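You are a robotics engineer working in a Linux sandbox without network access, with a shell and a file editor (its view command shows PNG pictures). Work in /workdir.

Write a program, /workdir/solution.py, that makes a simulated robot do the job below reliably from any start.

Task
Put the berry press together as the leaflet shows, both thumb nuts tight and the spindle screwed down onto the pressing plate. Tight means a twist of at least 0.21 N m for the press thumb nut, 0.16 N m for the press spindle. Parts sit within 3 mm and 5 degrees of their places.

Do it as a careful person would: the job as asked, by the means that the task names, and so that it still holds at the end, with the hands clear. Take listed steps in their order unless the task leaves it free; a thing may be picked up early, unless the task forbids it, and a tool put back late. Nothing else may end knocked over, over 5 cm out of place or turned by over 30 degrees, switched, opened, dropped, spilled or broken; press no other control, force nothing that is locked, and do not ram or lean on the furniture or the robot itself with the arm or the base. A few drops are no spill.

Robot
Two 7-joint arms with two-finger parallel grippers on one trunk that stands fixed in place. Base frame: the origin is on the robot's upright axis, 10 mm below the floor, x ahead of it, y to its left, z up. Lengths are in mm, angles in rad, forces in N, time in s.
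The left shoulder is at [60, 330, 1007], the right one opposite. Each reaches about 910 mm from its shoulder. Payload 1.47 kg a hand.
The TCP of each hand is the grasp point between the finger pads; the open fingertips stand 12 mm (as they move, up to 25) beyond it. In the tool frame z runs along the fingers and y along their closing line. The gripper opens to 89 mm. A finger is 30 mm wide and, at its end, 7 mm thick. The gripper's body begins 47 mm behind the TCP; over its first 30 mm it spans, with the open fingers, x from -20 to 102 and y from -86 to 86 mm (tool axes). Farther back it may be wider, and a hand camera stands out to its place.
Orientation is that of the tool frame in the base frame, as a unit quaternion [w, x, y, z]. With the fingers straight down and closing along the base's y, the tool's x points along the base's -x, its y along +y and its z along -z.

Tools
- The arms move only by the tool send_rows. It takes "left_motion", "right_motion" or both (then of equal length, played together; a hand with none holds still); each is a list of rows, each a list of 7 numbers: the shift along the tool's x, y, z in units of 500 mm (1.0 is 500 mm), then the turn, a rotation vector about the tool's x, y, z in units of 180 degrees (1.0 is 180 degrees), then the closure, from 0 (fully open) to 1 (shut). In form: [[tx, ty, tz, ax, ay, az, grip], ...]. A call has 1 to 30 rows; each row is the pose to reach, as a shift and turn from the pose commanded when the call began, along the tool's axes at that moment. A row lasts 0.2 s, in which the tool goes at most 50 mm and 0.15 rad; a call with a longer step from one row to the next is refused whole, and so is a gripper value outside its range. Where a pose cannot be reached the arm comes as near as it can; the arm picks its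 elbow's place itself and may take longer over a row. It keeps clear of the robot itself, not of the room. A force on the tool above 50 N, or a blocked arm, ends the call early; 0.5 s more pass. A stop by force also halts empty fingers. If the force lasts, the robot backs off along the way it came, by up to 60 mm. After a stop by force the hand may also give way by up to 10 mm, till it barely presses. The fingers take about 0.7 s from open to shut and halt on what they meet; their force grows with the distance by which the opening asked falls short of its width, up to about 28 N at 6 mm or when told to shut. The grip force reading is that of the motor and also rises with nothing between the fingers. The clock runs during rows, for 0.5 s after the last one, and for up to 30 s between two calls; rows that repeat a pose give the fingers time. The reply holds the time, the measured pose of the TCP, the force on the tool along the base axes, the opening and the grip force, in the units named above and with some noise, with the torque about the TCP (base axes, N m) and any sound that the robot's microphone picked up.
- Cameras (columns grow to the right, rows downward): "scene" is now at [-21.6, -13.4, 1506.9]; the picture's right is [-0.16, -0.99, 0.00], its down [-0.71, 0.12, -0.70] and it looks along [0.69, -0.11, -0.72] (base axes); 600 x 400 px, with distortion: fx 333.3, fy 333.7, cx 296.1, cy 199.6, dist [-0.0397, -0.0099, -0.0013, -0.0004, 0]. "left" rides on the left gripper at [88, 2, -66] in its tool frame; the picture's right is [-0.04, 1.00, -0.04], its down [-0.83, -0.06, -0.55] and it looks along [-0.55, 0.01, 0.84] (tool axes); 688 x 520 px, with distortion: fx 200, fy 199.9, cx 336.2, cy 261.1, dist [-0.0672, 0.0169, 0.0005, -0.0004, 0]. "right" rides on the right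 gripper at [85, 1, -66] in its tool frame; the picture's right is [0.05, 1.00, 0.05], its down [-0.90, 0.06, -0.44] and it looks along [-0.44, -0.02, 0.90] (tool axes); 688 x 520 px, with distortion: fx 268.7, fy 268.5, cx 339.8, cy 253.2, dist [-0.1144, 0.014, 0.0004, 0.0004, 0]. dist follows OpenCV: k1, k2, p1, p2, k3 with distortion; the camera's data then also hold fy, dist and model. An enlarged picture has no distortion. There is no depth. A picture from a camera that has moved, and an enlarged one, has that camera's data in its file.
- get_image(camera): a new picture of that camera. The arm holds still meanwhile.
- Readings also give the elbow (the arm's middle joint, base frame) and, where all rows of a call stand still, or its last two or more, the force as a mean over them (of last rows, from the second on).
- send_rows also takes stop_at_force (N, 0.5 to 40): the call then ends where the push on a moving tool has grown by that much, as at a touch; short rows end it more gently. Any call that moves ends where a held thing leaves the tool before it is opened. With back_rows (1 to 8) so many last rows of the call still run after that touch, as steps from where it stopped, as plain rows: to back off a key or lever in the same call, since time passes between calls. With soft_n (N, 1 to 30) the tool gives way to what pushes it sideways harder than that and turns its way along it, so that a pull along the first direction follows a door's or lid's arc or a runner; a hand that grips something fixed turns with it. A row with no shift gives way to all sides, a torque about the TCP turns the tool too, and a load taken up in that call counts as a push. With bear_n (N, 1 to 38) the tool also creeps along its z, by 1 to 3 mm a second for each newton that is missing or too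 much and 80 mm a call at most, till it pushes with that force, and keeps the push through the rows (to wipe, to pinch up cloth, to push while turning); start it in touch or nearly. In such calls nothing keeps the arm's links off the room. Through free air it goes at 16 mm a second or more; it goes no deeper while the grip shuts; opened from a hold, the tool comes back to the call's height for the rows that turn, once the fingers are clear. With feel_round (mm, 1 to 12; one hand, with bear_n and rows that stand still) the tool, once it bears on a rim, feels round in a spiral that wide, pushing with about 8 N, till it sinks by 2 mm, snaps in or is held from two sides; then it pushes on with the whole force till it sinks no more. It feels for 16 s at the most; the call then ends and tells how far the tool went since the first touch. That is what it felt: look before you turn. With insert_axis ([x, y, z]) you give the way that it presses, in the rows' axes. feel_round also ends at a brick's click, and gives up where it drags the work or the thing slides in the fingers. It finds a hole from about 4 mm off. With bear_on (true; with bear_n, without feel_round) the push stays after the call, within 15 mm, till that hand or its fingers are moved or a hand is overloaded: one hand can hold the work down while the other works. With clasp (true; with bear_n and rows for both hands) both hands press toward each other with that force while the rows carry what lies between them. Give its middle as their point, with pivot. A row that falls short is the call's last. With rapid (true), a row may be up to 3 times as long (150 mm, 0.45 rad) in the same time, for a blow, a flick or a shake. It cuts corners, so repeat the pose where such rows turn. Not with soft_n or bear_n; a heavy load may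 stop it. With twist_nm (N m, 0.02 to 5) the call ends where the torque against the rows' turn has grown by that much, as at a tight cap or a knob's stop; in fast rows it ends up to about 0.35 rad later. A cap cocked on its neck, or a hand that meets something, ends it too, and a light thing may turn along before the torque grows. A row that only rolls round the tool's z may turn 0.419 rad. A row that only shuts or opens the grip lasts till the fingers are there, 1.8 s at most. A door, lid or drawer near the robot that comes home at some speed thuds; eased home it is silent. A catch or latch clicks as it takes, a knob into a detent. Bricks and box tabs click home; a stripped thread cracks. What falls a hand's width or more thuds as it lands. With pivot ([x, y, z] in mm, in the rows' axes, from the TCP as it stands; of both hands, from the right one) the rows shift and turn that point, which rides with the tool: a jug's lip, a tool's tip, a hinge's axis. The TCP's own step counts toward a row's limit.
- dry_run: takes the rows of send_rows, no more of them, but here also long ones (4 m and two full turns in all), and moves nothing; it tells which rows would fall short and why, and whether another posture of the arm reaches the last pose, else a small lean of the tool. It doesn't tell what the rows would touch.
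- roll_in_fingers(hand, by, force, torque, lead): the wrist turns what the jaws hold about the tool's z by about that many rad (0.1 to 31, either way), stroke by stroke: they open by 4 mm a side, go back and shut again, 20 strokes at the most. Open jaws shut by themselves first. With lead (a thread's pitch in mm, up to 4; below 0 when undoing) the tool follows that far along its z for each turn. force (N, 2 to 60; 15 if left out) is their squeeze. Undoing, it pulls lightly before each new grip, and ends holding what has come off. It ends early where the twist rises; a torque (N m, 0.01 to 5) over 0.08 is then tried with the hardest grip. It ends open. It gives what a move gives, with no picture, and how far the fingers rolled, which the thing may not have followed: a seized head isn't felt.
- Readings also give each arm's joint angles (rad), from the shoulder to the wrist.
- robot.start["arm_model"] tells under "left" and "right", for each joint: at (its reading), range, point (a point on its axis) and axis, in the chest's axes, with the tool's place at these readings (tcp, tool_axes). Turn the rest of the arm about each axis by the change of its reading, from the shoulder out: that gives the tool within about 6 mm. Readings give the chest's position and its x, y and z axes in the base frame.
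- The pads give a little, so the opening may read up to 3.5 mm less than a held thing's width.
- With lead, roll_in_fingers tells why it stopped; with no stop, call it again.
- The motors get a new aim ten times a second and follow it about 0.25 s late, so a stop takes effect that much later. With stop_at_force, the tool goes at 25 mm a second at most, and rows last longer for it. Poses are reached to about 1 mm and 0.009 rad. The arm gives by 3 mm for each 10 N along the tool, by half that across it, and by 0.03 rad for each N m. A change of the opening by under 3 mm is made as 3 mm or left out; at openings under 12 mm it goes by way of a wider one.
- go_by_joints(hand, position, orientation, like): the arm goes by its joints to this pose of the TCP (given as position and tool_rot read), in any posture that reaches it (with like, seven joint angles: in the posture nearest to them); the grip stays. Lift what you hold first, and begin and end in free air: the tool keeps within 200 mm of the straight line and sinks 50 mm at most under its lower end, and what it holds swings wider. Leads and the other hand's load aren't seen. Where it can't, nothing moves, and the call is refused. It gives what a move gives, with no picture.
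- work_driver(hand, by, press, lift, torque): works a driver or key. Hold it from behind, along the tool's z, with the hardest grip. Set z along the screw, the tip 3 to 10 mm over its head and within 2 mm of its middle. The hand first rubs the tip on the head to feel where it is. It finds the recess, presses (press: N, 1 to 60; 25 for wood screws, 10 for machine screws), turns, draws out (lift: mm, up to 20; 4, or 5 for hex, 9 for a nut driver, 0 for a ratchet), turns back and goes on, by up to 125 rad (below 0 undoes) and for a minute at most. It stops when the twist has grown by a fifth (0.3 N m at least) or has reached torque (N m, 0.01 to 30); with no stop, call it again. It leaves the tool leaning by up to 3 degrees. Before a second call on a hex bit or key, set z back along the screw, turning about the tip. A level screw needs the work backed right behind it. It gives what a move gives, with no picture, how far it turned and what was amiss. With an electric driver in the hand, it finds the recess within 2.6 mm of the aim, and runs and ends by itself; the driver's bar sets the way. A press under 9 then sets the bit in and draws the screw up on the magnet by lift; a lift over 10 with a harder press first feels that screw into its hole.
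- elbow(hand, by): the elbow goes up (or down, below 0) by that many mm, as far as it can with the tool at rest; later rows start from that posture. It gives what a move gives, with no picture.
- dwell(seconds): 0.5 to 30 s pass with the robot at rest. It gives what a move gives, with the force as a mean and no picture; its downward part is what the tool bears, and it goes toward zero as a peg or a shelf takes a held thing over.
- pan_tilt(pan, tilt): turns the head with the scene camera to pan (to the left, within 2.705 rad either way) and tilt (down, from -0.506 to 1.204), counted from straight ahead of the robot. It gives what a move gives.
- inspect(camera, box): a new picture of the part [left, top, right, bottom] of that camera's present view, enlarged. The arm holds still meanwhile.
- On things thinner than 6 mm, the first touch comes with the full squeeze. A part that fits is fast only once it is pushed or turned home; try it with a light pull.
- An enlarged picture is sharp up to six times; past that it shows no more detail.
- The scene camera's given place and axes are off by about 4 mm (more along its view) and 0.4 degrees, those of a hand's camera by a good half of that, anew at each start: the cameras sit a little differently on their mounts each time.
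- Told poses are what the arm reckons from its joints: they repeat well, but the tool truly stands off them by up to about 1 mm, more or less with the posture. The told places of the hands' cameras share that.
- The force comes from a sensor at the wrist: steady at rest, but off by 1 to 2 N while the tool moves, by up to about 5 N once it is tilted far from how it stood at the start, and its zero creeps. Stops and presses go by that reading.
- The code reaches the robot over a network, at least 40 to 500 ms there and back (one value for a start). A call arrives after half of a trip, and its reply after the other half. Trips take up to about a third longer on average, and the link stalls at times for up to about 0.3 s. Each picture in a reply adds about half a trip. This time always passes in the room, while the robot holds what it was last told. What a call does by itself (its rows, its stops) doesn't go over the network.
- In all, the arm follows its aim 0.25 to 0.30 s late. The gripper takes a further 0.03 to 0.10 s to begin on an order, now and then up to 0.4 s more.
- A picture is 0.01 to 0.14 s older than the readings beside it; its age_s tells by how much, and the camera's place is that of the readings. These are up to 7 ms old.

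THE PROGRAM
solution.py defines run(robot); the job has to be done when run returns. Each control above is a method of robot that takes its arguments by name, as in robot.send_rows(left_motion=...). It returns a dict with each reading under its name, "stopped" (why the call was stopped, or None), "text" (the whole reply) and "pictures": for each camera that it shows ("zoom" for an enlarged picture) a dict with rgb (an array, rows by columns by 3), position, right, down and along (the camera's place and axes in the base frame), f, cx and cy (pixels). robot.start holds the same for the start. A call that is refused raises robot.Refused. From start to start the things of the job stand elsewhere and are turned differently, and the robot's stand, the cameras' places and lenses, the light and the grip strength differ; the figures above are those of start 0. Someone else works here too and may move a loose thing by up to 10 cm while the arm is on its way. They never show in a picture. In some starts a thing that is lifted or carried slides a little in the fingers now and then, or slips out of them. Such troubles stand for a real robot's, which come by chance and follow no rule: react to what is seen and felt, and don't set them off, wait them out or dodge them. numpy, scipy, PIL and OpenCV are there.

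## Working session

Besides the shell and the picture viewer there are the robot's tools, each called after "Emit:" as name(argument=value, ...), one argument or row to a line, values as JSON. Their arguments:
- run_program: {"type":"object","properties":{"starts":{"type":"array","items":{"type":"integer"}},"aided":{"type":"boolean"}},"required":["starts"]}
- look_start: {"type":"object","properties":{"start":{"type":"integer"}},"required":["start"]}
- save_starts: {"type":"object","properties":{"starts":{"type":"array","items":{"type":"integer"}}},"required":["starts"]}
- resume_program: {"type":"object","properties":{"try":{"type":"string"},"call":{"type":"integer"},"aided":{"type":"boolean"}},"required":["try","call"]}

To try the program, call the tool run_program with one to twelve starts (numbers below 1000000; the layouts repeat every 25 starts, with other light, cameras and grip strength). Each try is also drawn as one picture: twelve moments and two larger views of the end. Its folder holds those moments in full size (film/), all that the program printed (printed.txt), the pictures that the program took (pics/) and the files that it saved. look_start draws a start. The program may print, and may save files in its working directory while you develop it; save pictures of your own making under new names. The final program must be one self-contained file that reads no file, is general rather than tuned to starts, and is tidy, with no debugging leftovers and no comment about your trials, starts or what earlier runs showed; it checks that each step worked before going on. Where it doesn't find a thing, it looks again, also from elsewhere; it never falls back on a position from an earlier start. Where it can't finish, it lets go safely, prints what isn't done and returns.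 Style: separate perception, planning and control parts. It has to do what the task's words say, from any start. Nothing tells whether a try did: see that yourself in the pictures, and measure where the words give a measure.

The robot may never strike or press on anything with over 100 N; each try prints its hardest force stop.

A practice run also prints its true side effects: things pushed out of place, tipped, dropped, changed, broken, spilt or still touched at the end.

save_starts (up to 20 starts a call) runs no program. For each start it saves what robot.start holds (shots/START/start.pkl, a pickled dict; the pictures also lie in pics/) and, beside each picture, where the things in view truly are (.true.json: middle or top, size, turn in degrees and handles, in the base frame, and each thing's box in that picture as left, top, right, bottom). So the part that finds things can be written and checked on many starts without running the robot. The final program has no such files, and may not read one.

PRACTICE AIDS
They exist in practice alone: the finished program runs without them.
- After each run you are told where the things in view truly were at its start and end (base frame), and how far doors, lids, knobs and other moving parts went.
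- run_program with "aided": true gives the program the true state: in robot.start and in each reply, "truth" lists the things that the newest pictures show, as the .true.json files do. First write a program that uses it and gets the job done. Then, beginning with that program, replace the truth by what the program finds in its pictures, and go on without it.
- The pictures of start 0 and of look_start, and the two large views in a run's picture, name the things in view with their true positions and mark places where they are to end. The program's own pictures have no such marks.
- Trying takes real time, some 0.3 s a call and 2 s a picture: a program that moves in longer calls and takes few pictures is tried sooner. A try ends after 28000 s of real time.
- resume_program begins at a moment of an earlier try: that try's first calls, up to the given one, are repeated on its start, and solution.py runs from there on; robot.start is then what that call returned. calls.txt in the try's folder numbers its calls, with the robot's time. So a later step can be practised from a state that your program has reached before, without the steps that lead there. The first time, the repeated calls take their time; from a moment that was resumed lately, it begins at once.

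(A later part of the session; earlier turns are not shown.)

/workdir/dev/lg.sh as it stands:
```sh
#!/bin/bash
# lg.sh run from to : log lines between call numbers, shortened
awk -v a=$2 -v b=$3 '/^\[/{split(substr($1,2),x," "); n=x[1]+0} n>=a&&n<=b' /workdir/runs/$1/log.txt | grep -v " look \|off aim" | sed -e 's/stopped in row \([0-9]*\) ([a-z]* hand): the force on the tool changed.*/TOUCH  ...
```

View /workdir/runs/027_start84/film.png

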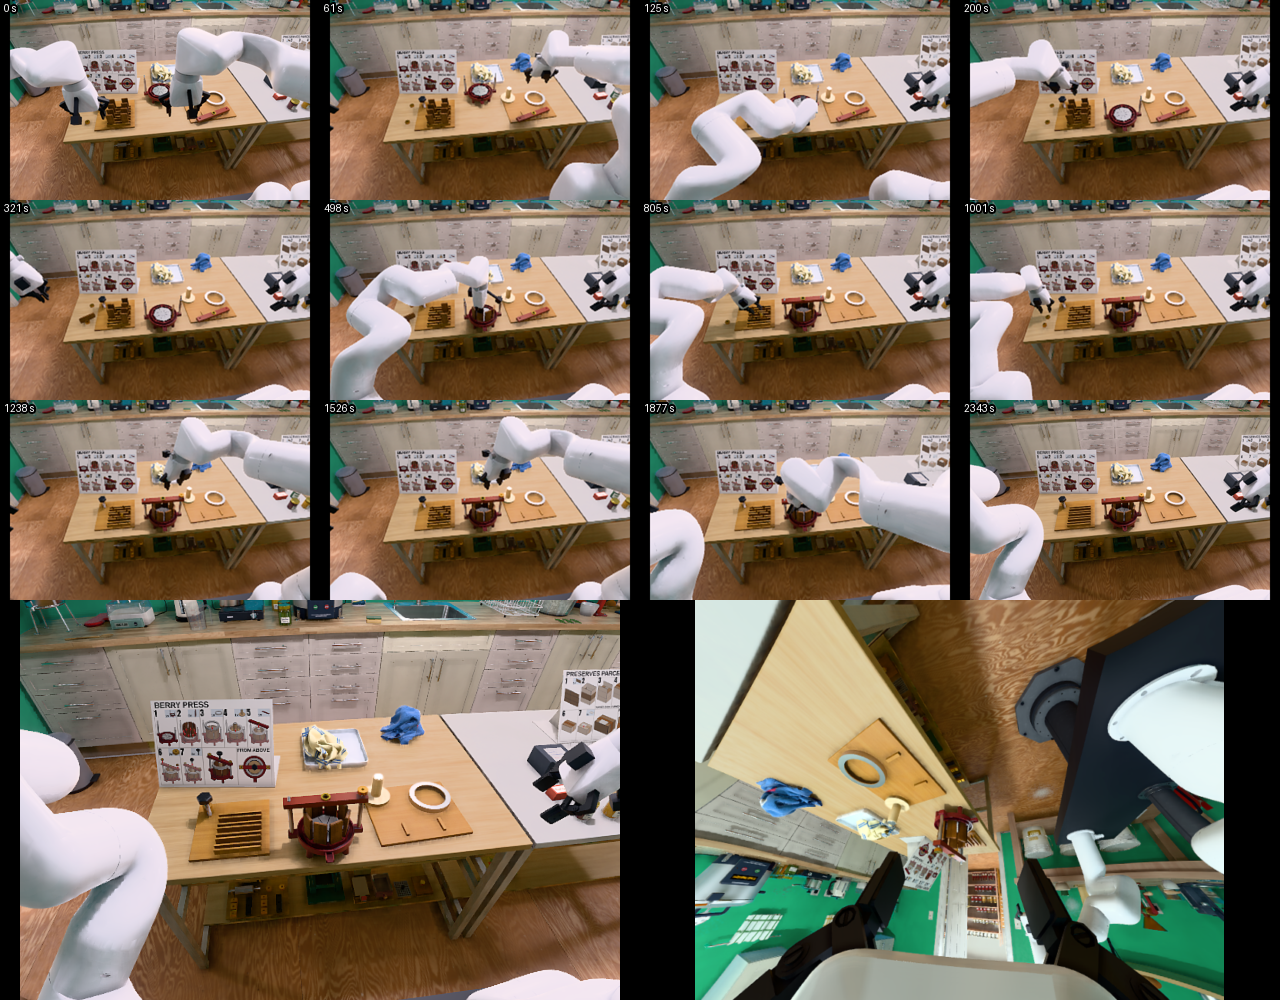

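```bash
cd /workdir && grep "plan_move" runs/027_start84/log.txt | tail -22 | sed -e 's/s 0.930//' -e 's/| err.*->/->/' | cut -c1-200; dev/lg.sh 027_start84 618 634 170 ; dev/lg.sh 027_start84 676 688 170;  dev/lg.sh 027_start84 855 868 170
```

```text
[367 692s] plan_move 0.0s beam [ 603.7 -389.4  774.1] yaw 17.6 tilt 0.5  m 0.87/522 -> right tilt 0 w 30 goal [616.5 -83.6 898.9] on pan
[390 729s] plan_move 12.2s nut [780.8 366.9 749.6] yaw 180.0 tilt 0.2  m 0.84/191 -> left tilt -32 w 27 goal [639.8 146.9 787.3] on rack
[416 787s] plan_move 11.5s nut [640.  155.3 787.6] yaw 0.8 tilt 90.0  m 0.57/192 -> left tilt 90 w 27 goal [640.1 162.3 787.3] on rack
[439 834s] plan_move 11.5s nut [639.9 154.7 786.6] yaw -179.4 tilt 89.6  m 0.63/146 -> left tilt 150 w 27 goal [598.4 154.9 788.2] on rack
[461 877s] plan_move 0.5s nut [597.7 153.7 781.2] yaw 34.7 tilt 179.4  m 0.56/235 -> left tilt 179 w 27 goal [683.1 373.8 756.5] on rack
[482 910s] plan_move 9.3s nut [639.7 367.1 749.8] yaw -180.0 tilt 0.5  m 0.81/186 -> left tilt -32 w 27 goal [640.1 149.3 787.2] on rack
[504 951s] plan_move 0.4s nut [639.9 155.5 787.8] yaw -179.7 tilt 90.1  m 0.59/191 -> left tilt 90 w 27 goal [611.8 366.1 755.5] on rack
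[527 985s] plan_move 11.5s nut [683.4 376.2 748.9] yaw 124.3 tilt 179.8  m 0.60/234 -> left tilt 179 w 27 goal [598.2 156.1 788.2] on rack
[548 1026s] plan_move 12.5s nut [598.6 155.  780.9] yaw 34.4 tilt 179.2  m 0.58/235 -> left tilt 150 w 27 goal [640.  163.4 787.2] on rack
[571 1074s] plan_move 2.9s nut [639.8 155.1 787.5] yaw -179.1 tilt 90.6  m 0.54/197 -> left tilt 62 w 27 goal [ 618.1 -181.5  925.7] on pan
[599 1145s] plan_move 2.6s nut [612.9 375.3 755.1] yaw 165.7 tilt 90.1  m 0.68/222 -> left tilt 75 w 27 goal [ 618.  -181.4  925.7] on pan
[622 1197s] plan_move 3.2s nut [639.8 155.2 786.5] yaw 89.6 tilt 90.2  m 0.71/303 -> right tilt -62 w 27 goal [615.8  14.1 925.6] on pan
[653 1267s] plan_move 3.2s nut [639.9 154.9 786.5] yaw 90.4 tilt 90.5  m 0.71/299 -> right tilt 62 w 27 goal [616.4  13.8 925.6] on pan
[677 1336s] plan_move 3.0s nut [640.  155.  786.4] yaw 90.4 tilt 90.3  m 0.72/302 -> left tilt -62 w 27 goal [616.3  13.8 925.6] on pan
[707 1410s] plan_move 3.0s nut [639.9 155.  786.2] yaw 90.5 tilt 90.5  m 0.72/302 -> left tilt 62 w 27 goal [616.4  13.9 925.6] on pan
[733 1484s] plan_move 3.2s nut [640.  155.2 785.9] yaw 90.4 tilt 90.5  m 0.72/304 -> right tilt 62 w 27 goal [616.4  13.6 925.6] on pan
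[757 1555s] plan_move 3.2s nut [639.9 155.4 786.6] yaw 87.6 tilt 90.2  m 0.71/304 -> right tilt -62 w 27 goal [616.3  13.9 925.6] on pan
[792 1647s] plan_move 3.1s nut [639.7 155.7 786.6] yaw 90.4 tilt 90.4  m 0.73/299 -> left tilt -62 w 27 goal [616.5  14.1 925.6] on pan
[826 1738s] plan_move 2.9s nut [639.6 155.8 786.8] yaw 89.1 tilt 90.1  m 0.72/304 -> right tilt -62 w 27 goal [616.4  14.1 925.6] on pan
[855 1811s] plan_move 2.8s nut [639.6 155.8 786.9] yaw 91.2 tilt 90.2  m 0.72/303 -> left tilt 75 w 27 goal [616.5  14.1 925.6] on pan
[925 2034s] plan_move 13.9s nut [634.   19.2 761.3] yaw 89.8 tilt 90.4  m 0.66/38 | err [  17.   200.2 -169.7] true yaw 170.0 tilt 0 NONE
[997 2304s] plan_move 14.6s nut [920.7 364.7 755. ] yaw -12.1 tilt 123.2  m 0.58/307 | err [ 303.7  545.7 -176. ] true yaw 170.0 tilt 0 NONE
[618 1195s] s left 2 [601.8, -185.1, 944.3] F [1.3, -0.8, 6.3] gap 43.2 
[619 1197s] s left 5 [562.0, -193.2, 956.1] F [1.3, -0.8, 6.2] gap 43.2 
[622 1197s] refit 0.5s [620, 621, 622]
 nut [ 618.3 -181.2 930.4] yaw 135.4 tilt 0.8 s 0.930 m 0.79/170 | err [ 1.3 -0.2 -0.6] true yaw 170.0 tilt 0
 pan [604.1 -83.8 849.7] yaw 0.7 tilt 0.1 s 0.930 m 0.54/197 | err [ 1.1 0.2 12.7] true yaw -90.0 tilt 0
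[622 1197s] plan_move 3.2s nut [639.8 155.2 786.5] yaw 89.6 tilt 90.2 s 0.930 m 0.71/303 | err [ 0.8 0.2 -0.5] true yaw 1.0 tilt 90 -> right tilt -62 w 27 goal [615.8 14.
[623 1207s] s left 20 [430.0, 361.1, 1052.1] F [-1.0, 0.9, 2.5] gap 43.2 
[624 1209s] s left 5 [397.5, 499.5, 1075.9] F [-1.1, 1.6, 1.9] gap 43.2 
[625 1210s] s left 2 [397.1, 499.9, 1076.2] F [-1.3, 1.6, 2.3] gap 88.8 
[626 1216s] s right 20 [551.3, -128.5, 1076.4] F [2.3, -0.1, 0.8] gap 43.9 
[627 1221s] s right 18 [639.9, 87.2, 894.8] F [2.1, -0.1, 0.7] gap 43.9 
[630 1221s] refit 0.0s [628, 629, 630]
 nut [639.5 155.5 786.7] yaw 88.2 tilt 90.1 s 0.930 m 0.59/229 | err [ 0.5 0.5 -0.3] true yaw 1.0 tilt 90
[631 1223s] s right 2 {8} [641.2, 88.4, 895.2] F [2.0, -0.1, 0.8] gap 43.9 
[632 1226s] s right 20 {5} [641.9, 101.5, 871.2] F [2.1, 0.2, 1.4] gap 43.9 TOUCH 8
[632 1226s] PRINT the fingers met something on their way to the nut; looking again
[633 1227s] s right 2 [641.0, 100.6, 871.4] F [2.3, 0.1, 0.9] gap 55.9 
[634 1228s] s right 4 [641.9, 81.7, 906.2] F [2.1, -0.2, 0.6] gap 55.9 
[676 1336s] s left 15 [396.7, 499.6, 1075.6] F [-1.2, 1.7, 2.5] gap 88.8 
[677 1336s] fit 0.0s [671, 673, 675, 677]
 rack [691. 200.9 763.3] yaw 0.7 tilt 0.4 s 0.930 m 0.80/1046
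[677 1336s] fit 0.0s [671, 673, 675, 677]
 hoop [ 749.7 -450.8 762.5] yaw 180.0 tilt 0.2 s 0.930 m 0.00/0 | err [-1.3 0.2 -1.5] true yaw -86.0 tilt 0
[677 1336s] fit 0.0s [671, 673, 675, 677]
 plate [ 776.1 -270.9 799.6] yaw 180.0 tilt 0.3 s 0.930 m 0.63/41 | err [ 1.1 0.1 -2.4] true yaw 173.0 tilt 0
[677 1336s] fit 0.0s [671, 673, 675, 677]
 spindle [744.9 274.2 797.4] yaw 29.1 tilt 0.3 s 0.930 m 0.80/525 | err [ 0.9 -0.8 -0.6] true yaw 119.0 tilt 0
[677 1336s] refit 0.3s [671, 673, 675, 677]
 nut [616.3 13.8 919.1] yaw 0.4 tilt 0.0 s 0.930 m 0.22/62 | err [ -22.7 -141.2 132.1] true yaw 1.0 tilt 90
[677 1336s] search 4.1s nut [671, 673, 675, 677]
 nut [640. 154.7 782.5] yaw 180.0 tilt 0.9 s 0.930 m 0.45/251 | err [ 1. -0.3 -4.5] true yaw 1.0 tilt 90
[677 1336s] search 9.7s nut [671, 673, 675, 677]
 nut [640. 155. 786.4] yaw 90.4 tilt 90.3 s 0.930 m 0.72/302 | err [ 1. -0. -0.6] true yaw 1.0 tilt 90
[677 1336s] pan_goal 0.0s [609.2 -84.1 741.5]
[677 1336s] plan_move 3.0s nut [640. 155. 786.4] yaw 90.4 tilt 90.3 s 0.930 m 0.72/302 | err [ 1. -0. -0.6] true yaw 1.0 tilt 90 -> left tilt -62 w 27 goal [616.3 13.8 92
[678 1359s] s left 20 [639.9, 86.6, 999.5] F [1.0, 0.1, 0.2] gap 43.2 
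[679 1360s] s left 4 [641.1, 86.0, 896.6] F [1.1, 0.3, -0.1] gap 43.2 
[682 1360s] refit 0.0s [680, 681, 682]
 nut [639.4 154.9 787.2] yaw 85.7 tilt 90.0 s 0.930 m 0.62/188 | err [ 0.4 -0.1 0.2] true yaw 1.0 tilt 90
[683 1363s] s left 2 {8} [639.5, 87.4, 896.2] F [1.0, 0.0, 0.0] gap 43.2 
[684 1364s] s left 2 {8} [640.0, 86.1, 895.7] F [1.1, 0.2, 0.0] gap 43.2 
[685 1365s] s left 2 {8} [640.3, 87.4, 897.2] F [1.0, 0.1, -0.2] gap 43.2 
[686 1368s] s left 20 {5} [641.5, 100.9, 871.6] F [1.4, 1.0, 1.2] gap 43.2 TOUCH 9
[686 1368s] PRINT the fingers met something on their way to the nut; looking again
[687 1369s] s left 2 [640.5, 100.9, 871.7] F [1.0, 0.3, 0.0] gap 55.2 
[688 1370s] s left 4 [640.6, 82.3, 905.8] F [1.2, 0.2, 0.0] gap 55.2 
[855 1811s] fit 0.0s [849, 851, 853, 855]
 rack [690.5 201.2 763.1] yaw 0.8 tilt 0.1 s 0.930 m 0.80/1047
[855 1811s] fit 0.0s [849, 851, 853, 855]
 hoop [ 749.7 -450.8 762.5] yaw 180.0 tilt 0.2 s 0.930 m 0.00/0 | err [-1.3 0.2 -1.5] true yaw -86.0 tilt 0
[855 1811s] fit 0.0s [849, 851, 853, 855]
 plate [ 775.6 -270.6 798.8] yaw 180.0 tilt 0.7 s 0.930 m 0.59/38 | err [ 0.6 0.4 -3.2] true yaw 173.0 tilt 0
[855 1811s] fit 0.0s [849, 851, 853, 855]
 spindle [743.7 274.6 797.9] yaw 29.0 tilt 0.2 s 0.930 m 0.79/528 | err [-0.3 -0.4 -0.1] true yaw 119.0 tilt 0
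[855 1811s] refit 0.3s [849, 851, 853, 855]
 nut [616.4 14. 919. ] yaw 0.4 tilt 0.1 s 0.930 m 0.20/61 | err [ -22.6 -141. 132. ] true yaw 1.0 tilt 90
[855 1811s] search 4.2s nut [849, 851, 853, 855]
 nut [639.6 155.7 783.4] yaw 180.0 tilt 0.5 s 0.930 m 0.44/250 | err [ 0.6 0.7 -3.6] true yaw 1.0 tilt 90
[855 1811s] search 9.3s nut [849, 851, 853, 855]
 nut [639.6 155.8 786.9] yaw 91.2 tilt 90.2 s 0.930 m 0.72/303 | err [ 0.6 0.8 -0.1] true yaw 1.0 tilt 90
[855 1811s] pan_goal 0.0s [609.3 -83.8 741.6]
[855 1811s] plan_move 2.8s nut [639.6 155.8 786.9] yaw 91.2 tilt 90.2 s 0.930 m 0.72/303 | err [ 0.6 0.8 -0.1] true yaw 1.0 tilt 90 -> left tilt 75 w 27 goal [616.5 14.1 
[856 1833s] s left 20 [541.4, 268.5, 1078.0] F [-1.0, 0.8, 0.6] gap 43.2 
[857 1838s] s left 19 [640.3, 113.6, 907.9] F [-0.2, 0.6, 0.1] gap 43.2 
[860 1838s] refit 0.0s [858, 859, 860]
 nut [639.7 155.5 786.4] yaw -88.1 tilt 89.6 s 0.930 m 0.66/105 | err [ 0.7 0.5 -0.6] true yaw 1.0 tilt 90
[861 1840s] s left 2 {8} [640.4, 114.6, 908.8] F [-0.2, 0.3, -0.3] gap 43.2 
[862 1845s] s left 20 {5} [640.2, 139.2, 815.4] F [-0.2, 0.3, -0.1] gap 43.2 
[863 1846s] s left 3 {5} [640.3, 143.3, 802.3] F [-0.1, 0.3, -0.1] gap 43.2 
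[864 1848s] s left 2 [640.2, 143.2, 801.8] F [-0.1, 0.3, -0.1] gap 25.6 
[865 1850s] s left 7 {10} [640.0, 142.6, 832.4] F [-0.2, 0.1, -0.8] gap 25.6 
[866 1855s] s left 20 [622.8, 68.4, 977.4] F [1.2, -1.0, 0.9] gap 25.6 
[867 1856s] s left 15 [617.5, 44.3, 977.3] F [1.5, -1.0, 1.9] gap 0.0 stopped in row 5 (left hand): the held thing left the tool; the commanded pose is now the measured o
[867 1856s] PRINT the nut slipped out of the left hand; looking again
[868 1858s] s left 2 [617.6, 44.6, 977.2] F [1.5, -0.9, 1.8] gap 12.0 ['heard: thud, thud']
```

```bash
cd /workdir && dev/lg.sh 027_start82 420 431 170; echo; dev/lg.sh 027_start83 1 2000 200 | grep -B12 "PRINT the right arm"; echo; grep "plan_move" runs/027_start79/log.txt | tail -9 | sed -e 's/s 0.930//'  | cut -c1-240
```

```text
[422 719s] refit 0.5s [420, 421, 422]
 nut [581.7 90.6 782.9] yaw -1.3 tilt 179.8 s 0.937 m 0.53/155 | err [-0.3 0.6 -0.1] true yaw 156.0 tilt 179
 rack [677.7 133.5 755.3] yaw -1.2 tilt 0.0 s 0.937 m 0.57/288 | err [ 3.7 -0.5 -0.7] true yaw -91.0 tilt 0
[423 721s] s left 3 {8} [583.1, 104.3, 794.9] F [-1.8, 0.6, 4.0] gap 25.9 
[424 723s] s left 2 {8} [583.1, 103.6, 794.7] F [-0.9, -0.2, 1.0] gap 25.9 TOUCH 2
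[425 727s] s left 20 [643.2, 249.7, 829.0] F [-0.4, -0.5, -0.5] gap 25.9 
[426 730s] s left 10 [672.8, 322.9, 810.0] F [-0.3, -0.6, -0.6] gap 25.9 
[427 732s] s left 6 {8} [673.2, 322.9, 785.6] F [-0.4, -0.4, -0.2] gap 25.9 
[428 735s] s left 10 {3} [673.4, 322.0, 761.1] F [0.0, -0.4, 0.2] gap 25.9 TOUCH 10
[429 736s] s left 2 [673.4, 322.0, 761.1] F [-0.3, -0.4, 0.1] gap 43.2 
[430 737s] s left 5 [664.3, 357.5, 782.6] F [-0.6, -0.7, 0.0] gap 43.2 
[430 737s] PRINT lay mishap the left arm was stopped: TOUCH 2
[431 739s] s left 2 [664.2, 357.5, 782.6] F [-0.5, -0.6, 0.0] gap 55.3 

 rack [651.8 65. 770.6] yaw -6.3 tilt 0.0 s 0.987 m 0.76/278 | err [ 0.8 1. -0.4] true yaw -96.0 tilt 0
[494 983s] PRINT laid nut 80
[494 983s] plan_move 2.3s nut [657.4 160.5 773.6] yaw -170.8 tilt 89.7 s 0.987 m 0.65/151 | err [-0.6 0.5 -0.4] true yaw -171.0 tilt 90 -> right tilt -50 w 29 goal [601.5 -93.3 942.9] on pan
[495 992s] s left 20 [487.1, 382.3, 996.8] F [-1.3, 0.7, -0.3] gap 45.2 
[496 995s] s left 10 [400.1, 499.8, 1078.1] F [-1.6, 1.2, 0.2] gap 45.2 
[497 996s] s left 2 [400.1, 499.8, 1077.9] F [-1.5, 0.9, 0.0] gap 88.9 
[498 1002s] s right 20 [552.0, -172.8, 1077.0] F [0.8, -0.8, -0.7] gap 45.2 
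[499 1007s] s right 20 [665.6, 112.3, 905.8] F [0.5, -0.8, -0.5] gap 45.2 
[500 1008s] s right 3 [667.5, 115.2, 827.0] F [0.1, -0.9, -0.8] gap 45.2 ['the right forearm leant on something, up to 15 N']
[503 1008s] refit 0.0s [501, 502, 503]
 nut [658.1 159.4 773.7] yaw -170.7 tilt 91.0 s 0.987 m 0.61/231 | err [ 0.1 -0.6 -0.3] true yaw -171.0 tilt 90
[504 1011s] s right 3 {8} [665.3, 116.7, 831.0] F [0.5, -1.0, -0.8] gap 45.2 ['the right forearm leant on something, up to 30 N']
[504 1011s] PRINT the right arm was stopped: the arm fell short; looking again

[355 713s] plan_move 11.3s nut [603.9 264.1 750.2] yaw -180.0 tilt 1.2 s 0.961 m 0.79/190 | err [-0.1 -0.9  1.2] true yaw -25.0 tilt 0 -> left tilt -40 w 28 goal [585.8 147.9 776.6] on rack
[380 767s] plan_move 11.9s nut [584.2 153.9 775.4] yaw 5.3 tilt 90.0 s 0.961 m 0.62/219 | err [ 0.2 -1.1 -0.6] true yaw -175.0 tilt 90 -> left tilt 90 w 28 goal [583.8 161.7 776.6] on rack
[416 851s] plan_move 9.2s nut [625.6 343.3 738.8] yaw -180.0 tilt 0.9 s 0.961 m 0.79/186 | err [-0.4 -1.7  0.8] true yaw 100.0 tilt 0 -> left tilt -32 w 28 goal [542.1 142.6 776.6] on rack
[440 901s] plan_move 0.4s nut [540.8 150.9 775.2] yaw 4.9 tilt 90.1 s 0.961 m 0.66/212 | err [-0.2 -1.1 -0.8] true yaw 5.0 tilt 90 -> left tilt -120 w 28 goal [606.3 388.4 743.9] on rack
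[465 942s] plan_move 0.0s beam [ 593.6 -418.7  765.5] yaw 7.2 tilt 0.2 s 0.961 m 0.92/695 | err [-0.4 -0.7 -0.5] true yaw 97.0 tilt 0 -> right tilt 0 w 31 goal [594.9 -70.7 891.9] on pan
[489 987s] plan_move 0.5s nut [584.5 143.6 769.6] yaw 180.0 tilt 7.9 s 0.961 m 0.68/252 | err [-1.5 -0.4 -0.4] true yaw -165.0 tilt 16 -> right tilt 0 w 28 goal [ 575.8 -170.5  919.6] on pan
[509 1018s] plan_move 2.8s nut [611.9 383.8 743.8] yaw -129.7 tilt 90.7 s 0.961 m 0.69/228 | err [ 0.9 -1.2 -0.2] true yaw -129.0 tilt 90 -> left tilt 75 w 28 goal [613.8  28.2 919.4] on pan
[587 1244s] plan_move 12.7s nut [565.8 139.1 754.7] yaw 1.5 tilt 91.8 s 0.961 m 0.62/243 | err [-0.2  0.1 -0.3] true yaw -86.0 tilt 90 NONE
[596 1290s] plan_move 13.1s nut [565.1 138.4 755. ] yaw -176.8 tilt 89.6 s 0.961 m 0.57/240 | err [-0.9 -0.6  0. ] true yaw -86.0 tilt 90 NONE
```

```bash
cd /workdir && for s in 77 79 84 87; do echo == $s; awk '/plan_move/{pm=$0} /send_rows/{p3=p2;p2=p1;p1=$0} /PRINT.*slipped/{print pm; print p3; print p2; print p1; print ""}' runs/027_start$s/log.txt | sed -e 's/s 0.9[0-9]* //' -e 's/| err.*->/->/' -e 's/j567 \[[^]]*\]//' -e 's/  */ /g' -e 's/; the commanded.*//' | cut -c1-170; done; grep -l "leant" runs/*/log.txt
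```

```text
== 77
[221 422s] plan_move 0.1s stave [548.8 140.9 804.5] yaw -89.4 tilt 0.0 m 0.75/265 -> right tilt 0 w 10 goal [ 626.1 -116.2 785.9] on pan
[234 453s] send_rows right 2 [549.2, 139.6, 852.4] F [0.1, 0.0, 0.6] gap 9.6 
[235 456s] send_rows right 7 {'stop_at_force': 10} [550.0, 139.6, 882.1] F [-0.1, -0.2, -0.3] gap 9.6 
[236 460s] send_rows right 20 [626.0, -115.6, 1060.6] F [-0.5, 0.1, 0.1] gap 0.0 stopped in row 19 (right hand): the held thing left the tool

[441 1026s] plan_move 12.4s nut [607.8 178.8 790.5] yaw 3.6 tilt 90.1 m 0.64/207 -> left tilt -90 w 29 goal [638.8 416.3 759.1] on rack
[448 1050s] send_rows left 2 [607.3, 181.0, 808.5] F [-0.3, -0.3, -0.2] gap 28.5 
[449 1052s] send_rows left 7 {'stop_at_force': 10} [608.2, 180.8, 839.2] F [0.0, -0.3, -0.7] gap 28.5 
[450 1056s] send_rows left 20 [627.6, 307.5, 838.6] F [0.3, 0.0, -0.2] gap 0.0 stopped in row 17 (left hand): the held thing left the tool

== 79
[327 660s] plan_move 0.0s beam [ 592.1 -418. 764.1] yaw 7.1 tilt 0.3 m 0.93/502 -> right tilt 0 w 31 goal [595.4 -71. 891.8] on pan
[335 676s] send_rows right 2 [593.1, -417.2, 780.0] F [0.7, 0.2, 0.3] gap 30.8 
[336 678s] send_rows right 7 {'stop_at_force': 10} [592.8, -417.0, 809.5] F [0.2, 0.1, -3.6] gap 30.8 
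[337 680s] send_rows right 20 [593.1, -416.7, 903.4] F [0.0, 0.3, 0.3] gap 0.0 stopped in row 4 (right hand): the held thing left the tool

[380 767s] plan_move 11.9s nut [584.2 153.9 775.4] yaw 5.3 tilt 90.0 m 0.62/219 -> left tilt 90 w 28 goal [583.8 161.7 776.6] on rack
[387 794s] send_rows left 9 {'stop_at_force': 5} [584.6, 155.6, 794.1] F [-0.5, -0.2, 1.5] gap 44.1 
[388 796s] send_rows left 2 [584.3, 155.6, 793.7] F [-0.6, -0.3, 1.5] gap 26.9 
[389 798s] send_rows left 7 {'stop_at_force': 10} [584.3, 156.4, 823.5] F [-0.7, -0.2, 1.3] gap 0.0 stopped in row 7 (left hand): the held thing left the tool

[509 1018s] plan_move 2.8s nut [611.9 383.8 743.8] yaw -129.7 tilt 90.7 m 0.69/228 -> left tilt 75 w 28 goal [613.8 28.2 919.4] on pan
[524 1056s] send_rows left 12 [604.3, 15.7, 971.1] F [-0.8, -0.9, 0.9] gap 26.9 
[525 1057s] send_rows left 4 {'stop_at_force': 3} [604.7, 15.5, 954.3] F [-0.8, -1.4, 0.6] gap 26.9 
[529 1062s] send_rows left 20 [609.2, 134.8, 974.2] F [-1.0, -1.3, 1.2] gap 0.0 stopped in row 10 (left hand): the held thing left the tool

== 84
[135 295s] plan_move 0.3s stave [683.6 375. 760.2] yaw -148.7 tilt 89.9 m 0.70/280 -> left tilt -90 w 9 goal [659.7 279.1 771.4] on rack
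[144 309s] send_rows left 2 [674.1, 407.7, 773.0] F [0.0, 0.3, 0.4] gap 9.2 
[145 311s] send_rows left 7 {'stop_at_force': 10} [674.1, 407.3, 802.9] F [0.2, 0.5, 0.1] gap 9.2 
[146 313s] send_rows left 11 [637.6, 364.0, 831.1] F [-0.3, 0.6, 0.3] gap 0.0 stopped in row 5 (left hand): the held thing left the tool

[855 1811s] plan_move 2.8s nut [639.6 155.8 786.9] yaw 91.2 tilt 90.2 m 0.72/303 -> left tilt 75 w 27 goal [616.5 14.1 925.6] on pan
[865 1850s] send_rows left 7 {'stop_at_force': 10} [640.0, 142.6, 832.4] F [-0.2, 0.1, -0.8] gap 25.6 
[866 1855s] send_rows left 20 [622.8, 68.4, 977.4] F [1.2, -1.0, 0.9] gap 25.6 
[867 1856s] send_rows left 15 [617.5, 44.3, 977.3] F [1.5, -1.0, 1.9] gap 0.0 stopped in row 5 (left hand): the held thing left the tool

== 87
[206 383s] plan_move 4.9s stave [587.1 71.2 795.8] yaw -96.0 tilt 0.2 m 0.65/238 -> right tilt -45 w 9 goal [568.1 135.5 767.4] on rack
[215 405s] send_rows right 2 [585.5, 53.7, 845.4] F [-2.0, 0.4, -0.3] gap 9.2 
[216 407s] send_rows right 7 {'stop_at_force': 10} [585.3, 53.6, 875.1] F [-2.0, 0.5, -0.1] gap 9.2 
[217 409s] send_rows right 20 [583.0, 59.2, 975.2] F [-2.0, 0.7, -0.3] gap 0.0 stopped in row 6 (right hand): the held thing left the tool

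[245 460s] plan_move 0.1s stave [670.7 59.6 795.3] yaw -95.8 tilt 0.0 m 0.72/256 -> left tilt 7 w 9 goal [ 537.5 -200.4 777. ] on pan
[254 479s] send_rows left 2 [671.4, 61.4, 840.3] F [0.3, -0.4, 0.0] gap 9.2 
[255 481s] send_rows left 7 {'stop_at_force': 10} [671.7, 61.7, 870.5] F [0.3, -0.4, -0.7] gap 9.2 
[256 482s] send_rows left 18 [671.3, 60.3, 947.6] F [0.3, -0.5, 0.3] gap 0.0 stopped in row 4 (left hand): the held thing left the tool

runs/027_start83/log.txt
```

```bash
cd /workdir && cat src/a_geometry.py src/b_shapes.py
```

```text
"""Puts the berry press together: staves, hoop, plate, beam, thumb nuts, spindle.

The file has six parts: geometry, the shapes of the things, perception, planning,
control, and the job that uses them. Lengths are in mm, angles in rad, poses are
4 x 4 matrices in the base frame.
"""
import collections
import contextlib
import copy
import itertools

import cv2
import numpy as np
from scipy.optimize import linear_sum_assignment
from scipy.spatial import cKDTree
from scipy.spatial.transform import Rotation

# ======================================================================================
# Geometry
# ======================================================================================

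X, Y, Z = np.eye(3)
DEG = np.pi / 180
HANDS = ("left", "right")


def norm(v):
    return np.linalg.norm(v, axis=-1)


def unit(v):
    return v / np.maximum(norm(v), 1e-12)[..., None]


def dot(a, b):
    return (a * b).sum(-1)


def wrap(angle):
    return (angle + np.pi) % (2 * np.pi) - np.pi


def heading(v):
    return np.arctan2(v[..., 1], v[..., 0])


def towards(angle):
    """The level unit vector(s) with this heading."""
    return np.stack([np.cos(angle), np.sin(angle), np.zeros_like(angle, float)], -1)


def shift(*offset):
    pose = np.eye(4)
    pose[:3, 3] = np.ravel(offset)
    return pose


def turn(rotation_vector):
    pose = np.eye(4)
    pose[:3, :3] = cv2.Rodrigues(np.asarray(rotation_vector, float))[0]
    return pose


def frame(origin, z, x):
    """The pose with this z axis and with its x axis as near to x as can be."""
    pose = shift(origin)
    z = unit(np.asarray(z, float))
    y = unit(np.cross(z, x))
    pose[:3, :3] = np.column_stack([np.cross(y, z), y, z])
    return pose


def inverse(pose):
    return np.linalg.inv(pose)


def apply(pose, points):
    return points @ pose[:3, :3].T + pose[:3, 3]


def origin(pose):
    return pose[..., :3, 3]


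def axis(pose, k):
    return pose[..., :3, k]


def rotation_vector(pose):
    return Rotation.from_matrix(pose[:3, :3]).as_rotvec()


def angle_between(a, b):
    return np.arccos(np.clip(dot(unit(a), unit(b)), -1, 1))


def swing(a, b):
    """The shortest rotation vector that takes direction a to direction b."""
    return unit(np.cross(a, b)) * angle_between(a, b)


class Prism:
    """A convex solid: an anticlockwise outline in the xy plane of a pose, from low to high."""

    def __init__(self, outline, low, high, pose=np.eye(4)):
        self.ring = np.column_stack([np.asarray(outline, float)[:, :2], np.zeros(len(outline))])
        self.low, self.high, self.pose = low, high, pose
        sides = unit(np.cross(np.roll(self.ring, -1, 0) - self.ring, Z))
        self.normals = np.vstack([sides, Z, -Z]) @ pose[:3, :3].T
        self.offsets = np.r_[dot(sides, self.ring), high, -low] + self.normals @ origin(pose)
        self.corners = apply(pose, np.vstack([self.ring + Z * low, self.ring + Z * high]))

    def skin(self, step=5.0):
        """Points all over the surface."""
        def between(a, b):
            return np.linspace(a, b, int(np.linalg.norm(b - a) / step) + 2)

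        rim = np.vstack([between(a, b)[:-1] for a, b in zip(self.ring, np.roll(self.ring, -1, 0))])
        low, high = self.ring.min(0), self.ring.max(0)
        cap = np.stack(np.meshgrid(between(low[0], high[0]), between(low[1], high[1]), 0), -1).reshape(-1, 3)
        layers = [rim + Z * z for z in between(self.low, self.high)] + [cap + Z * self.low, cap + Z * self.high]
        points = apply(self.pose, np.vstack(layers))
        return points[self.distance(points) < 0.01]

    def distance(self, points):
        """About how far the points are outside; negative inside."""
        return (points @ self.normals.T - self.offsets).max(-1)

    def hides(self, points, eye, grow):
        """Which points can't be seen from the eye, with the solid grown by so much."""
        outside = points @ self.normals.T - self.offsets - grow
        rate = (eye - points) @ self.normals.T + 1e-9
        cross = -outside / rate
        enter = np.where(rate < 0, cross, 0).max(1, initial=0)
        leave = np.where(rate > 0, cross, 1).min(1, initial=1)
        return enter < leave


def box(xs, ys, zs, pose=np.eye(4)):
    (x0, x1), (y0, y1), (z0, z1) = sorted(xs), sorted(ys), sorted(zs)
    return Prism([(x0, y0), (x1, y0), (x1, y1), (x0, y1)], z0, z1, pose)


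def drum(radius, low, high, pose=np.eye(4), sides=16):
    return Prism(radius * towards(np.arange(sides) * 2 * np.pi / sides), low, high, pose)


def ring(outer, inner, low, high, pose=np.eye(4), pieces=12):
    half = np.pi / pieces
    piece = np.vstack([outer * towards(np.array([-half, 0, half])), inner * towards(np.array([half, -half]))])
    return [Prism(piece, low, high, pose @ turn(2 * k * half * Z)) for k in range(pieces)]



# ======================================================================================
# The shapes of the things, at their nominal size
# ======================================================================================

BOARD_TOP, RAIL_TOP, SOCKET_TOP = 12.0, 34.0, 47.0
GROOVES, SOCKET = (0.0, 45.0, 90.0, 135.0), (181.0, 112.5)
SLOT_RADIUS, SLOT_FLOOR, PAN_FLOOR, SPOUT = 59.7, 42.7, 61.6, (-117.0, 0.0, 40.0)
POST_RADIUS, POST_SHOULDER, POST_TOP = 105.0, 169.2, 202.5
SLOT_ANGLES = (22.5 + 45 * np.arange(8)) * DEG
STAVE_LENGTH, HOOP_HEIGHT, HOOP_DEPTH = 100.0, 19.3, 16.0
BEAM_HEIGHT, BUSH_TOP, NUT_HEIGHT, PLATE_HEIGHT = 18.0, 24.0, 16.0, 100.3
KNOB_FOOT, KNOB_TOP = 75.0, 95.0


def line(a, b, step=6.0):
    """Samples (point, direction) of a straight edge."""
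    a, b = np.array(a, float), np.array(b, float)
    count = max(1, round(norm(b - a) / step))
    points = a + (b - a) * ((np.arange(count) + 0.5) / count)[:, None]
    return np.hstack([points, np.tile(unit(b - a), (count, 1))])


def loop(outline, z, step=6.0):
    corners = [(x, y, z) for x, y, *_ in outline]
    return np.vstack([line(a, b, step) for a, b in zip(corners, corners[1:] + corners[:1])])


def oblong(xs, ys):
    return [(xs[0], ys[0]), (xs[1], ys[0]), (xs[1], ys[1]), (xs[0], ys[1])]


def octagon(apothem):
    return apothem / np.cos(22.5 * DEG) * towards(45 * DEG * np.arange(8))


def circle(radius, z, step=6.0, at=(0, 0)):
    out = towards(np.linspace(0, 2 * np.pi, round(2 * np.pi * radius / step), endpoint=False))
    return np.hstack([radius * out + (*at, z), np.cross(Z, out)])


class Shape:
    """A kind of thing in its own frame, whose origin is under its middle when it stands upright.

    edges are samples of its sharp edges; rods are its upright round parts, each given as
    (x, y, radius, low, high, samples), whose outline depends on where they are seen from.
    """

    def __init__(self, edges, rods, solids, step=5.0):
        self.edges, self.solids = np.vstack(edges), solids
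        self.rods = np.array([(x, y, z, radius) for x, y, radius, low, high, count in rods
                              for z in np.linspace(low, high, count)]).reshape(-1, 4)
        self.skin = np.vstack([solid.skin(step) for solid in solids])
        self.bounds = np.column_stack([self.skin.min(0), self.skin.max(0)])
        self.middle = self.bounds.mean(1)
        self.radius = norm(self.skin - self.middle).max()

    def outline(self, eye):
        """The edge samples that the thing doesn't itself hide from the eye."""
        centres, radii = self.rods[:, :3], self.rods[:, 3:]
        to_eye = (eye - centres) * (1, 1, 0)
        cosine = np.minimum(radii / norm(to_eye + 1e-9)[:, None], 1)
        front, side = unit(to_eye) * cosine, np.cross(Z, unit(to_eye)) * np.sqrt(1 - cosine**2)
        rims = np.vstack([centres + radii * (front + side), centres + radii * (front - side)])
        samples = np.vstack([self.edges, np.hstack([rims, np.tile(Z, (len(rims), 1))])])
        hidden = np.any([solid.hides(samples[:, :3], eye, -0.5) for solid in self.solids], 0)
        end_on = abs(dot(unit(eye - samples[:, :3]), samples[:, 3:])) > 0.98
        return samples[~hidden & ~end_on]


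def pan_shape():
    edges = [circle(89.9, 58.5, 10), circle(85.6, 58.5, 10), loop(octagon(52.7), PAN_FLOOR),
             loop(octagon(65.3), 58.7, 18), loop(octagon(70.5), 57.7, 18)]
    for out, side in itertools.product(towards(SLOT_ANGLES), (-1.15, 1.15)):
        edges.append(line(14 * out + side * np.cross(Z, out) + PAN_FLOOR * Z,
                          42 * out + side * np.cross(Z, out) + PAN_FLOOR * Z, 9))
    rods, solids = [], [drum(90, 30, 57.5), Prism(octagon(52.7), 55, PAN_FLOOR), box((-118, -88), (-12, 12), (32, 50))]
    for y in (-POST_RADIUS, POST_RADIUS):
        edges.append(circle(2.95, POST_TOP, 2.3, (0, y)))
        rods += [(0, y, 6.95, 75, 160, 10), (0, y, 3.8, 174, 198, 5)]
        solids += [box((-11, 11), (y * 0.84, y * 1.12), (32, 57.5)), drum(7, 55, POST_SHOULDER, shift(0, y, 0)),
                   drum(3.5, POST_SHOULDER, POST_TOP, shift(0, y, 0), 8)]
    return Shape(edges, rods, solids)


def rack_shape():
    """The board with grooves for the staves and a socket for the spindle; its origin is under the first groove."""
    board = oblong((-25, 225), (-96.5, 153))
    edges = [loop(board, BOARD_TOP - 1, 10), circle(16, SOCKET_TOP, 5, SOCKET), circle(8, SOCKET_TOP, 4, SOCKET)]
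    solids = [Prism(board, 0, BOARD_TOP - 0.5), *ring(16, 8, BOARD_TOP, SOCKET_TOP, shift(*SOCKET, 0), 6)]
    for x, side in itertools.product(GROOVES, (-9, 9)):
        rail = oblong((x + side - 3, x + side + 3), (-72, 72))
        edges.append(loop(rail, RAIL_TOP, 16))
        solids.append(Prism(rail, BOARD_TOP, RAIL_TOP))
    return Shape(edges, [], solids)


def leaflet_shape():
    lean = turn(29 * DEG * Y)
    corners = apply(lean, np.array([(0, -213, 2), (0, 213, 2), (0, 213, 307), (0, -213, 307)], float))
    edges = [line(a, b, 12) for a, b in zip(corners, np.roll(corners, -1, 0))]
    return Shape(edges, [], [box((0, 4), (-213, 213), (2, 307), lean)], 12)


def stave_shape():
    section, end = oblong((-20, 20), (-5, 5)), oblong((-18, 18), (-3, 3))
    edges = [loop(end, z, 4) for z in (0, STAVE_LENGTH)] + [loop(section, z, 3) for z in (2.8, STAVE_LENGTH - 2.8)]
    edges += [line((x, y, 5), (x, y, STAVE_LENGTH - 5), 8) for x, y in section]
    return Shape(edges, [], [Prism(section, 2.8, STAVE_LENGTH - 2.8), Prism(end, 0, STAVE_LENGTH)])


def hoop_shape():
    edges = [circle(73.6, HOOP_HEIGHT, 7), circle(55.6, HOOP_HEIGHT, 7)]
    return Shape(edges, [], ring(74, 57.6, 0, HOOP_HEIGHT))


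def plate_shape():
    edges = [circle(51.7, 16), circle(51.7, 2, 12), circle(15.75, PLATE_HEIGHT, 3)]
    return Shape(edges, [(0, 0, 17.8, 25, 90, 10)], [drum(52, 0, 16, sides=24), drum(18, 16, PLATE_HEIGHT - 2)])


def beam_shape():
    bar = oblong((-16, 16), (-122, 122))
    edges = [loop(bar, BEAM_HEIGHT), loop(bar, 0, 12), circle(14.1, BUSH_TOP, 4), circle(9.05, BUSH_TOP, 4)]
    edges += [circle(4.5, BEAM_HEIGHT, 2.3, (0, y)) for y in (-POST_RADIUS, POST_RADIUS)]
    return Shape(edges, [], [Prism(bar, 0, BEAM_HEIGHT), drum(14, BEAM_HEIGHT, BUSH_TOP)])


def nut_shape():
    edges = [circle(14.8, NUT_HEIGHT, 3), circle(4.1, NUT_HEIGHT, 1.6), circle(14.8, 4, 4), circle(7, 0, 2), circle(4.1, 0, 2)]
    return Shape(edges, [(0, 0, 15, 7, 13, 2)], [drum(15, 4, NUT_HEIGHT), drum(7, 0, 4)])


def spindle_shape():
    angles = np.linspace(0, 2 * np.pi, 36, endpoint=False)
    lobes = (23.45 + 1.7 * np.cos(6 * angles))[:, None] * towards(angles)
    rings = [(0.9, KNOB_FOOT), (1, KNOB_FOOT + 2.5), (1, KNOB_TOP - 3), (0.855, KNOB_TOP)]
    edges = [loop(share * lobes, z) for share, z in rings] + [circle(4.5, 0.5, 2)]
    rods = [(0, 0, 6.65, 14, 70, 24), (0, 0, 5.6, 3, 8, 4)] + [(x, y, 7, 80, 89, 2) for x, y, _ in 18.1 * towards(angles[::6])]
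    knob = [Prism(lobes[::6], KNOB_FOOT + 2.5, KNOB_TOP - 3), Prism(0.86 * lobes[::6], KNOB_FOOT, KNOB_TOP)]
    return Shape(edges, rods, [drum(5.6, 0, KNOB_FOOT)] + knob)


PARTS = ("stave", "hoop", "plate", "beam", "nut", "spindle")  # in the leaflet's order
SHAPES = {"pan": pan_shape(), "rack": rack_shape(), "leaflet": leaflet_shape(), "stave": stave_shape(),
          "hoop": hoop_shape(), "plate": plate_shape(), "beam": beam_shape(), "nut": nut_shape(),
          "spindle": spindle_shape()}


class Thing:
    """A thing in the room: its kind, its pose, and its size as a share of the nominal one."""

    def __init__(self, kind, pose, size):
        self.kind, self.shape, self.pose, self.size = kind, SHAPES[kind], pose, size
        self.match, self.seen = 0.0, 0  # the share of its edge samples that were last found, and how many were in view

    def at(self, pose):
        return Thing(self.kind, pose, self.size)

    def world(self, points):
        return apply(self.pose, self.size * np.asarray(points, float))

    def local(self, points):
        return (points - origin(self.pose)) @ self.pose[:3, :3] / self.size

    @property
    def middle(self):
        return self.world(self.shape.middle)

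    @property
    def skin(self):
        return self.world(self.shape.skin)

    def outline(self, eye):
        samples = self.shape.outline(self.local(eye))
        return self.world(samples[:, :3]), samples[:, 3:] @ self.pose[:3, :3].T

    def distance(self, points):
        local = self.local(points)
        return self.size * np.min([solid.distance(local) for solid in self.shape.solids], 0)

    def hides(self, points, eye):
        hidden = norm(np.cross(self.middle - points, unit(eye - points))) < self.size * self.shape.radius
        if hidden.any():
            near, eye = self.local(points[hidden]), self.local(eye)
            hidden[hidden] = np.any([solid.hides(near, eye, -0.3) for solid in self.shape.solids], 0)
        return hidden


def twins(thing):
    """The turns of a thing about its middle that leave it looking the same."""
    count = 2 if thing.kind in ("stave", "beam") else 32
    flips = [np.eye(4), turn(np.pi * X)] if thing.kind == "stave" else [np.eye(4)]
    middle = thing.size * thing.shape.middle[2] * Z
    return np.array([shift(middle) @ flip @ turn(k * 2 * np.pi / count * Z) @ shift(-middle) for flip in flips for k in range(count)])


def lean_of(thing):
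    """How far the thing is from standing the right way up."""
    return angle_between(axis(thing.pose @ twins(thing), 2), Z).min()


class Seat:
    """A place on a base thing that takes another from above; the last so many mm of the way in are narrow."""

    def __init__(self, base, nominal, depth):
        self.base, self.nominal, self.depth = base, nominal, depth * base.size

    @property
    def pose(self):
        return self.base.pose @ shift(origin(self.nominal) * (self.base.size - 1)) @ self.nominal


class Scene:
    """What is known of the table and of the things on it."""

    def __init__(self):
        self.things = []
        self.fitted = {}  # the things that are in their places in the press, with their poses in the pan's frame
        self.table, self.size = 740.0, 0.96
        self.table_edge = None
        self.ghosts = []  # things that were seen, but that the fingers didn't find
        self.setbacks = collections.Counter()  # how often a (kind, hand, tilt of the grasp) has gone wrong

    def all(self, kind):
        return [thing for thing in self.things if thing.kind == kind]

    def one(self, kind):
        return self.all(kind)[0]

    def lacks(self, kind):
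        """How many things of this kind are still to be found."""
        return {"stave": len(SLOT_ANGLES), "nut": 2}.get(kind, 1) - len(self.all(kind))

    def without(self, *things):
        return [thing for thing in self.things if thing not in things]

    def loose(self, *kinds):
        """The parts, of these kinds or of any, that aren't in the press yet."""
        return [thing for thing in self.things if thing.kind in (kinds or PARTS) and thing not in self.fitted]

    def forget(self, *things):
        self.things = self.without(*things)
        self.fitted = {thing: pose for thing, pose in self.fitted.items() if thing in self.things}

    def note_fitted(self, thing):
        self.fitted[thing] = inverse(self.one("pan").pose) @ thing.pose

    def note_if_seated(self, thing):
        for seat in self.free_seats(thing.kind):
            offset = thing.middle - thing.at(seat.pose).middle
            if norm(offset[:2]) < 3 and -25 < offset[2] < 3 and lean_of(thing) < 5 * DEG:
                self.note_fitted(thing)

    def follow_pan(self):
        for thing, pose in self.fitted.items():
            thing.pose = self.one("pan").pose @ pose

    def seats(self, kind):
        """Where the leaflet puts the things of this kind; a nut and the spindle before they are screwed down."""
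        pan, basket_top = self.one("pan"), SLOT_FLOOR + STAVE_LENGTH
        if kind == "stave":
            slot = shift(SLOT_RADIUS, 0, SLOT_FLOOR) @ turn(np.pi / 2 * Z)
            return [Seat(pan, turn(angle * Z) @ slot, PAN_FLOOR - SLOT_FLOOR) for angle in SLOT_ANGLES]
        if kind == "nut":
            return [Seat(pan, shift(0, y, POST_TOP - 4.6), 4.6) for y in (-POST_RADIUS, POST_RADIUS)]
        if kind == "spindle":
            return [Seat(beam, shift(0, 0, BUSH_TOP - 10.7), 10.7) for beam in self.all("beam") if beam in self.fitted]
        foot, rim = {"hoop": (basket_top - HOOP_DEPTH, basket_top), "beam": (POST_SHOULDER, POST_TOP),
                     "plate": (PAN_FLOOR, basket_top - HOOP_DEPTH + HOOP_HEIGHT)}[kind]
        return [Seat(pan, shift(0, 0, foot), rim - foot)]

    def free_seats(self, kind):
        taken = [thing.middle for thing in self.fitted if thing.kind == kind]
        return [seat for seat in self.seats(kind) if all(norm((origin(seat.pose) - middle)[:2]) > 12 for middle in taken)]

    def depth_on_table(self, points):
        """How far the points lie behind the table's front edge."""
        if self.table_edge is None:
            return np.full(np.shape(points)[:-1], np.inf)
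        return dot(points - origin(self.table_edge), axis(self.table_edge, 0))


SHOULDER = {"left": np.array([60.0, 330, 1007]), "right": np.array([60.0, -330, 1007])}
UPPER_ARM, FOREARM, FOREARM_BEND, WRIST_OFFSET, HAND_LENGTH = 297.7, 351.2, 12.75 * DEG, 76.0, 247.0
WIDEST = 89.0


def fingertips(gap):
    """How far the fingertips stand beyond the TCP at this opening."""
    return np.sqrt(55**2 - (gap / 2 - 9) ** 2) - 30


def hand_boxes(gap):
    """The hand as boxes ((x range), (y range), (z range)) in the tool frame."""
    face, tip = gap / 2, fingertips(gap)
    finger = [((-15, 15), (face, face + 7), (tip - 40, tip)), ((-9, 9), (face, face + 14), (tip - 40, tip - 8)),
              ((-14, 14), (face, face + 18), (-47, tip - 36)), ((-8, 8), (face, face + 32), (-60, tip - 46)),
              ((-8, 8), (face, 54 + 0.74 * face), (-88, tip - 59))]
    body = [((-23, 28), (-53, 53), (-75, -46)), ((-31, 33), (-53, 53), (-110, -75)), ((-38, 38), (-55, 55), (-185, -110)),
            ((-48, 48), (-48, 48), (-290, -185)), ((-56, -30), (-20, 20), (-132, -86))]
    camera = [((72, 109), (-15, 15), (-98, -63)), ((30, 80), (-6, 6), (-127, -88))]
    return np.array(finger + [(xs, (-ys[1], -ys[0]), zs) for xs, ys, zs in finger] + body + camera, float)
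```

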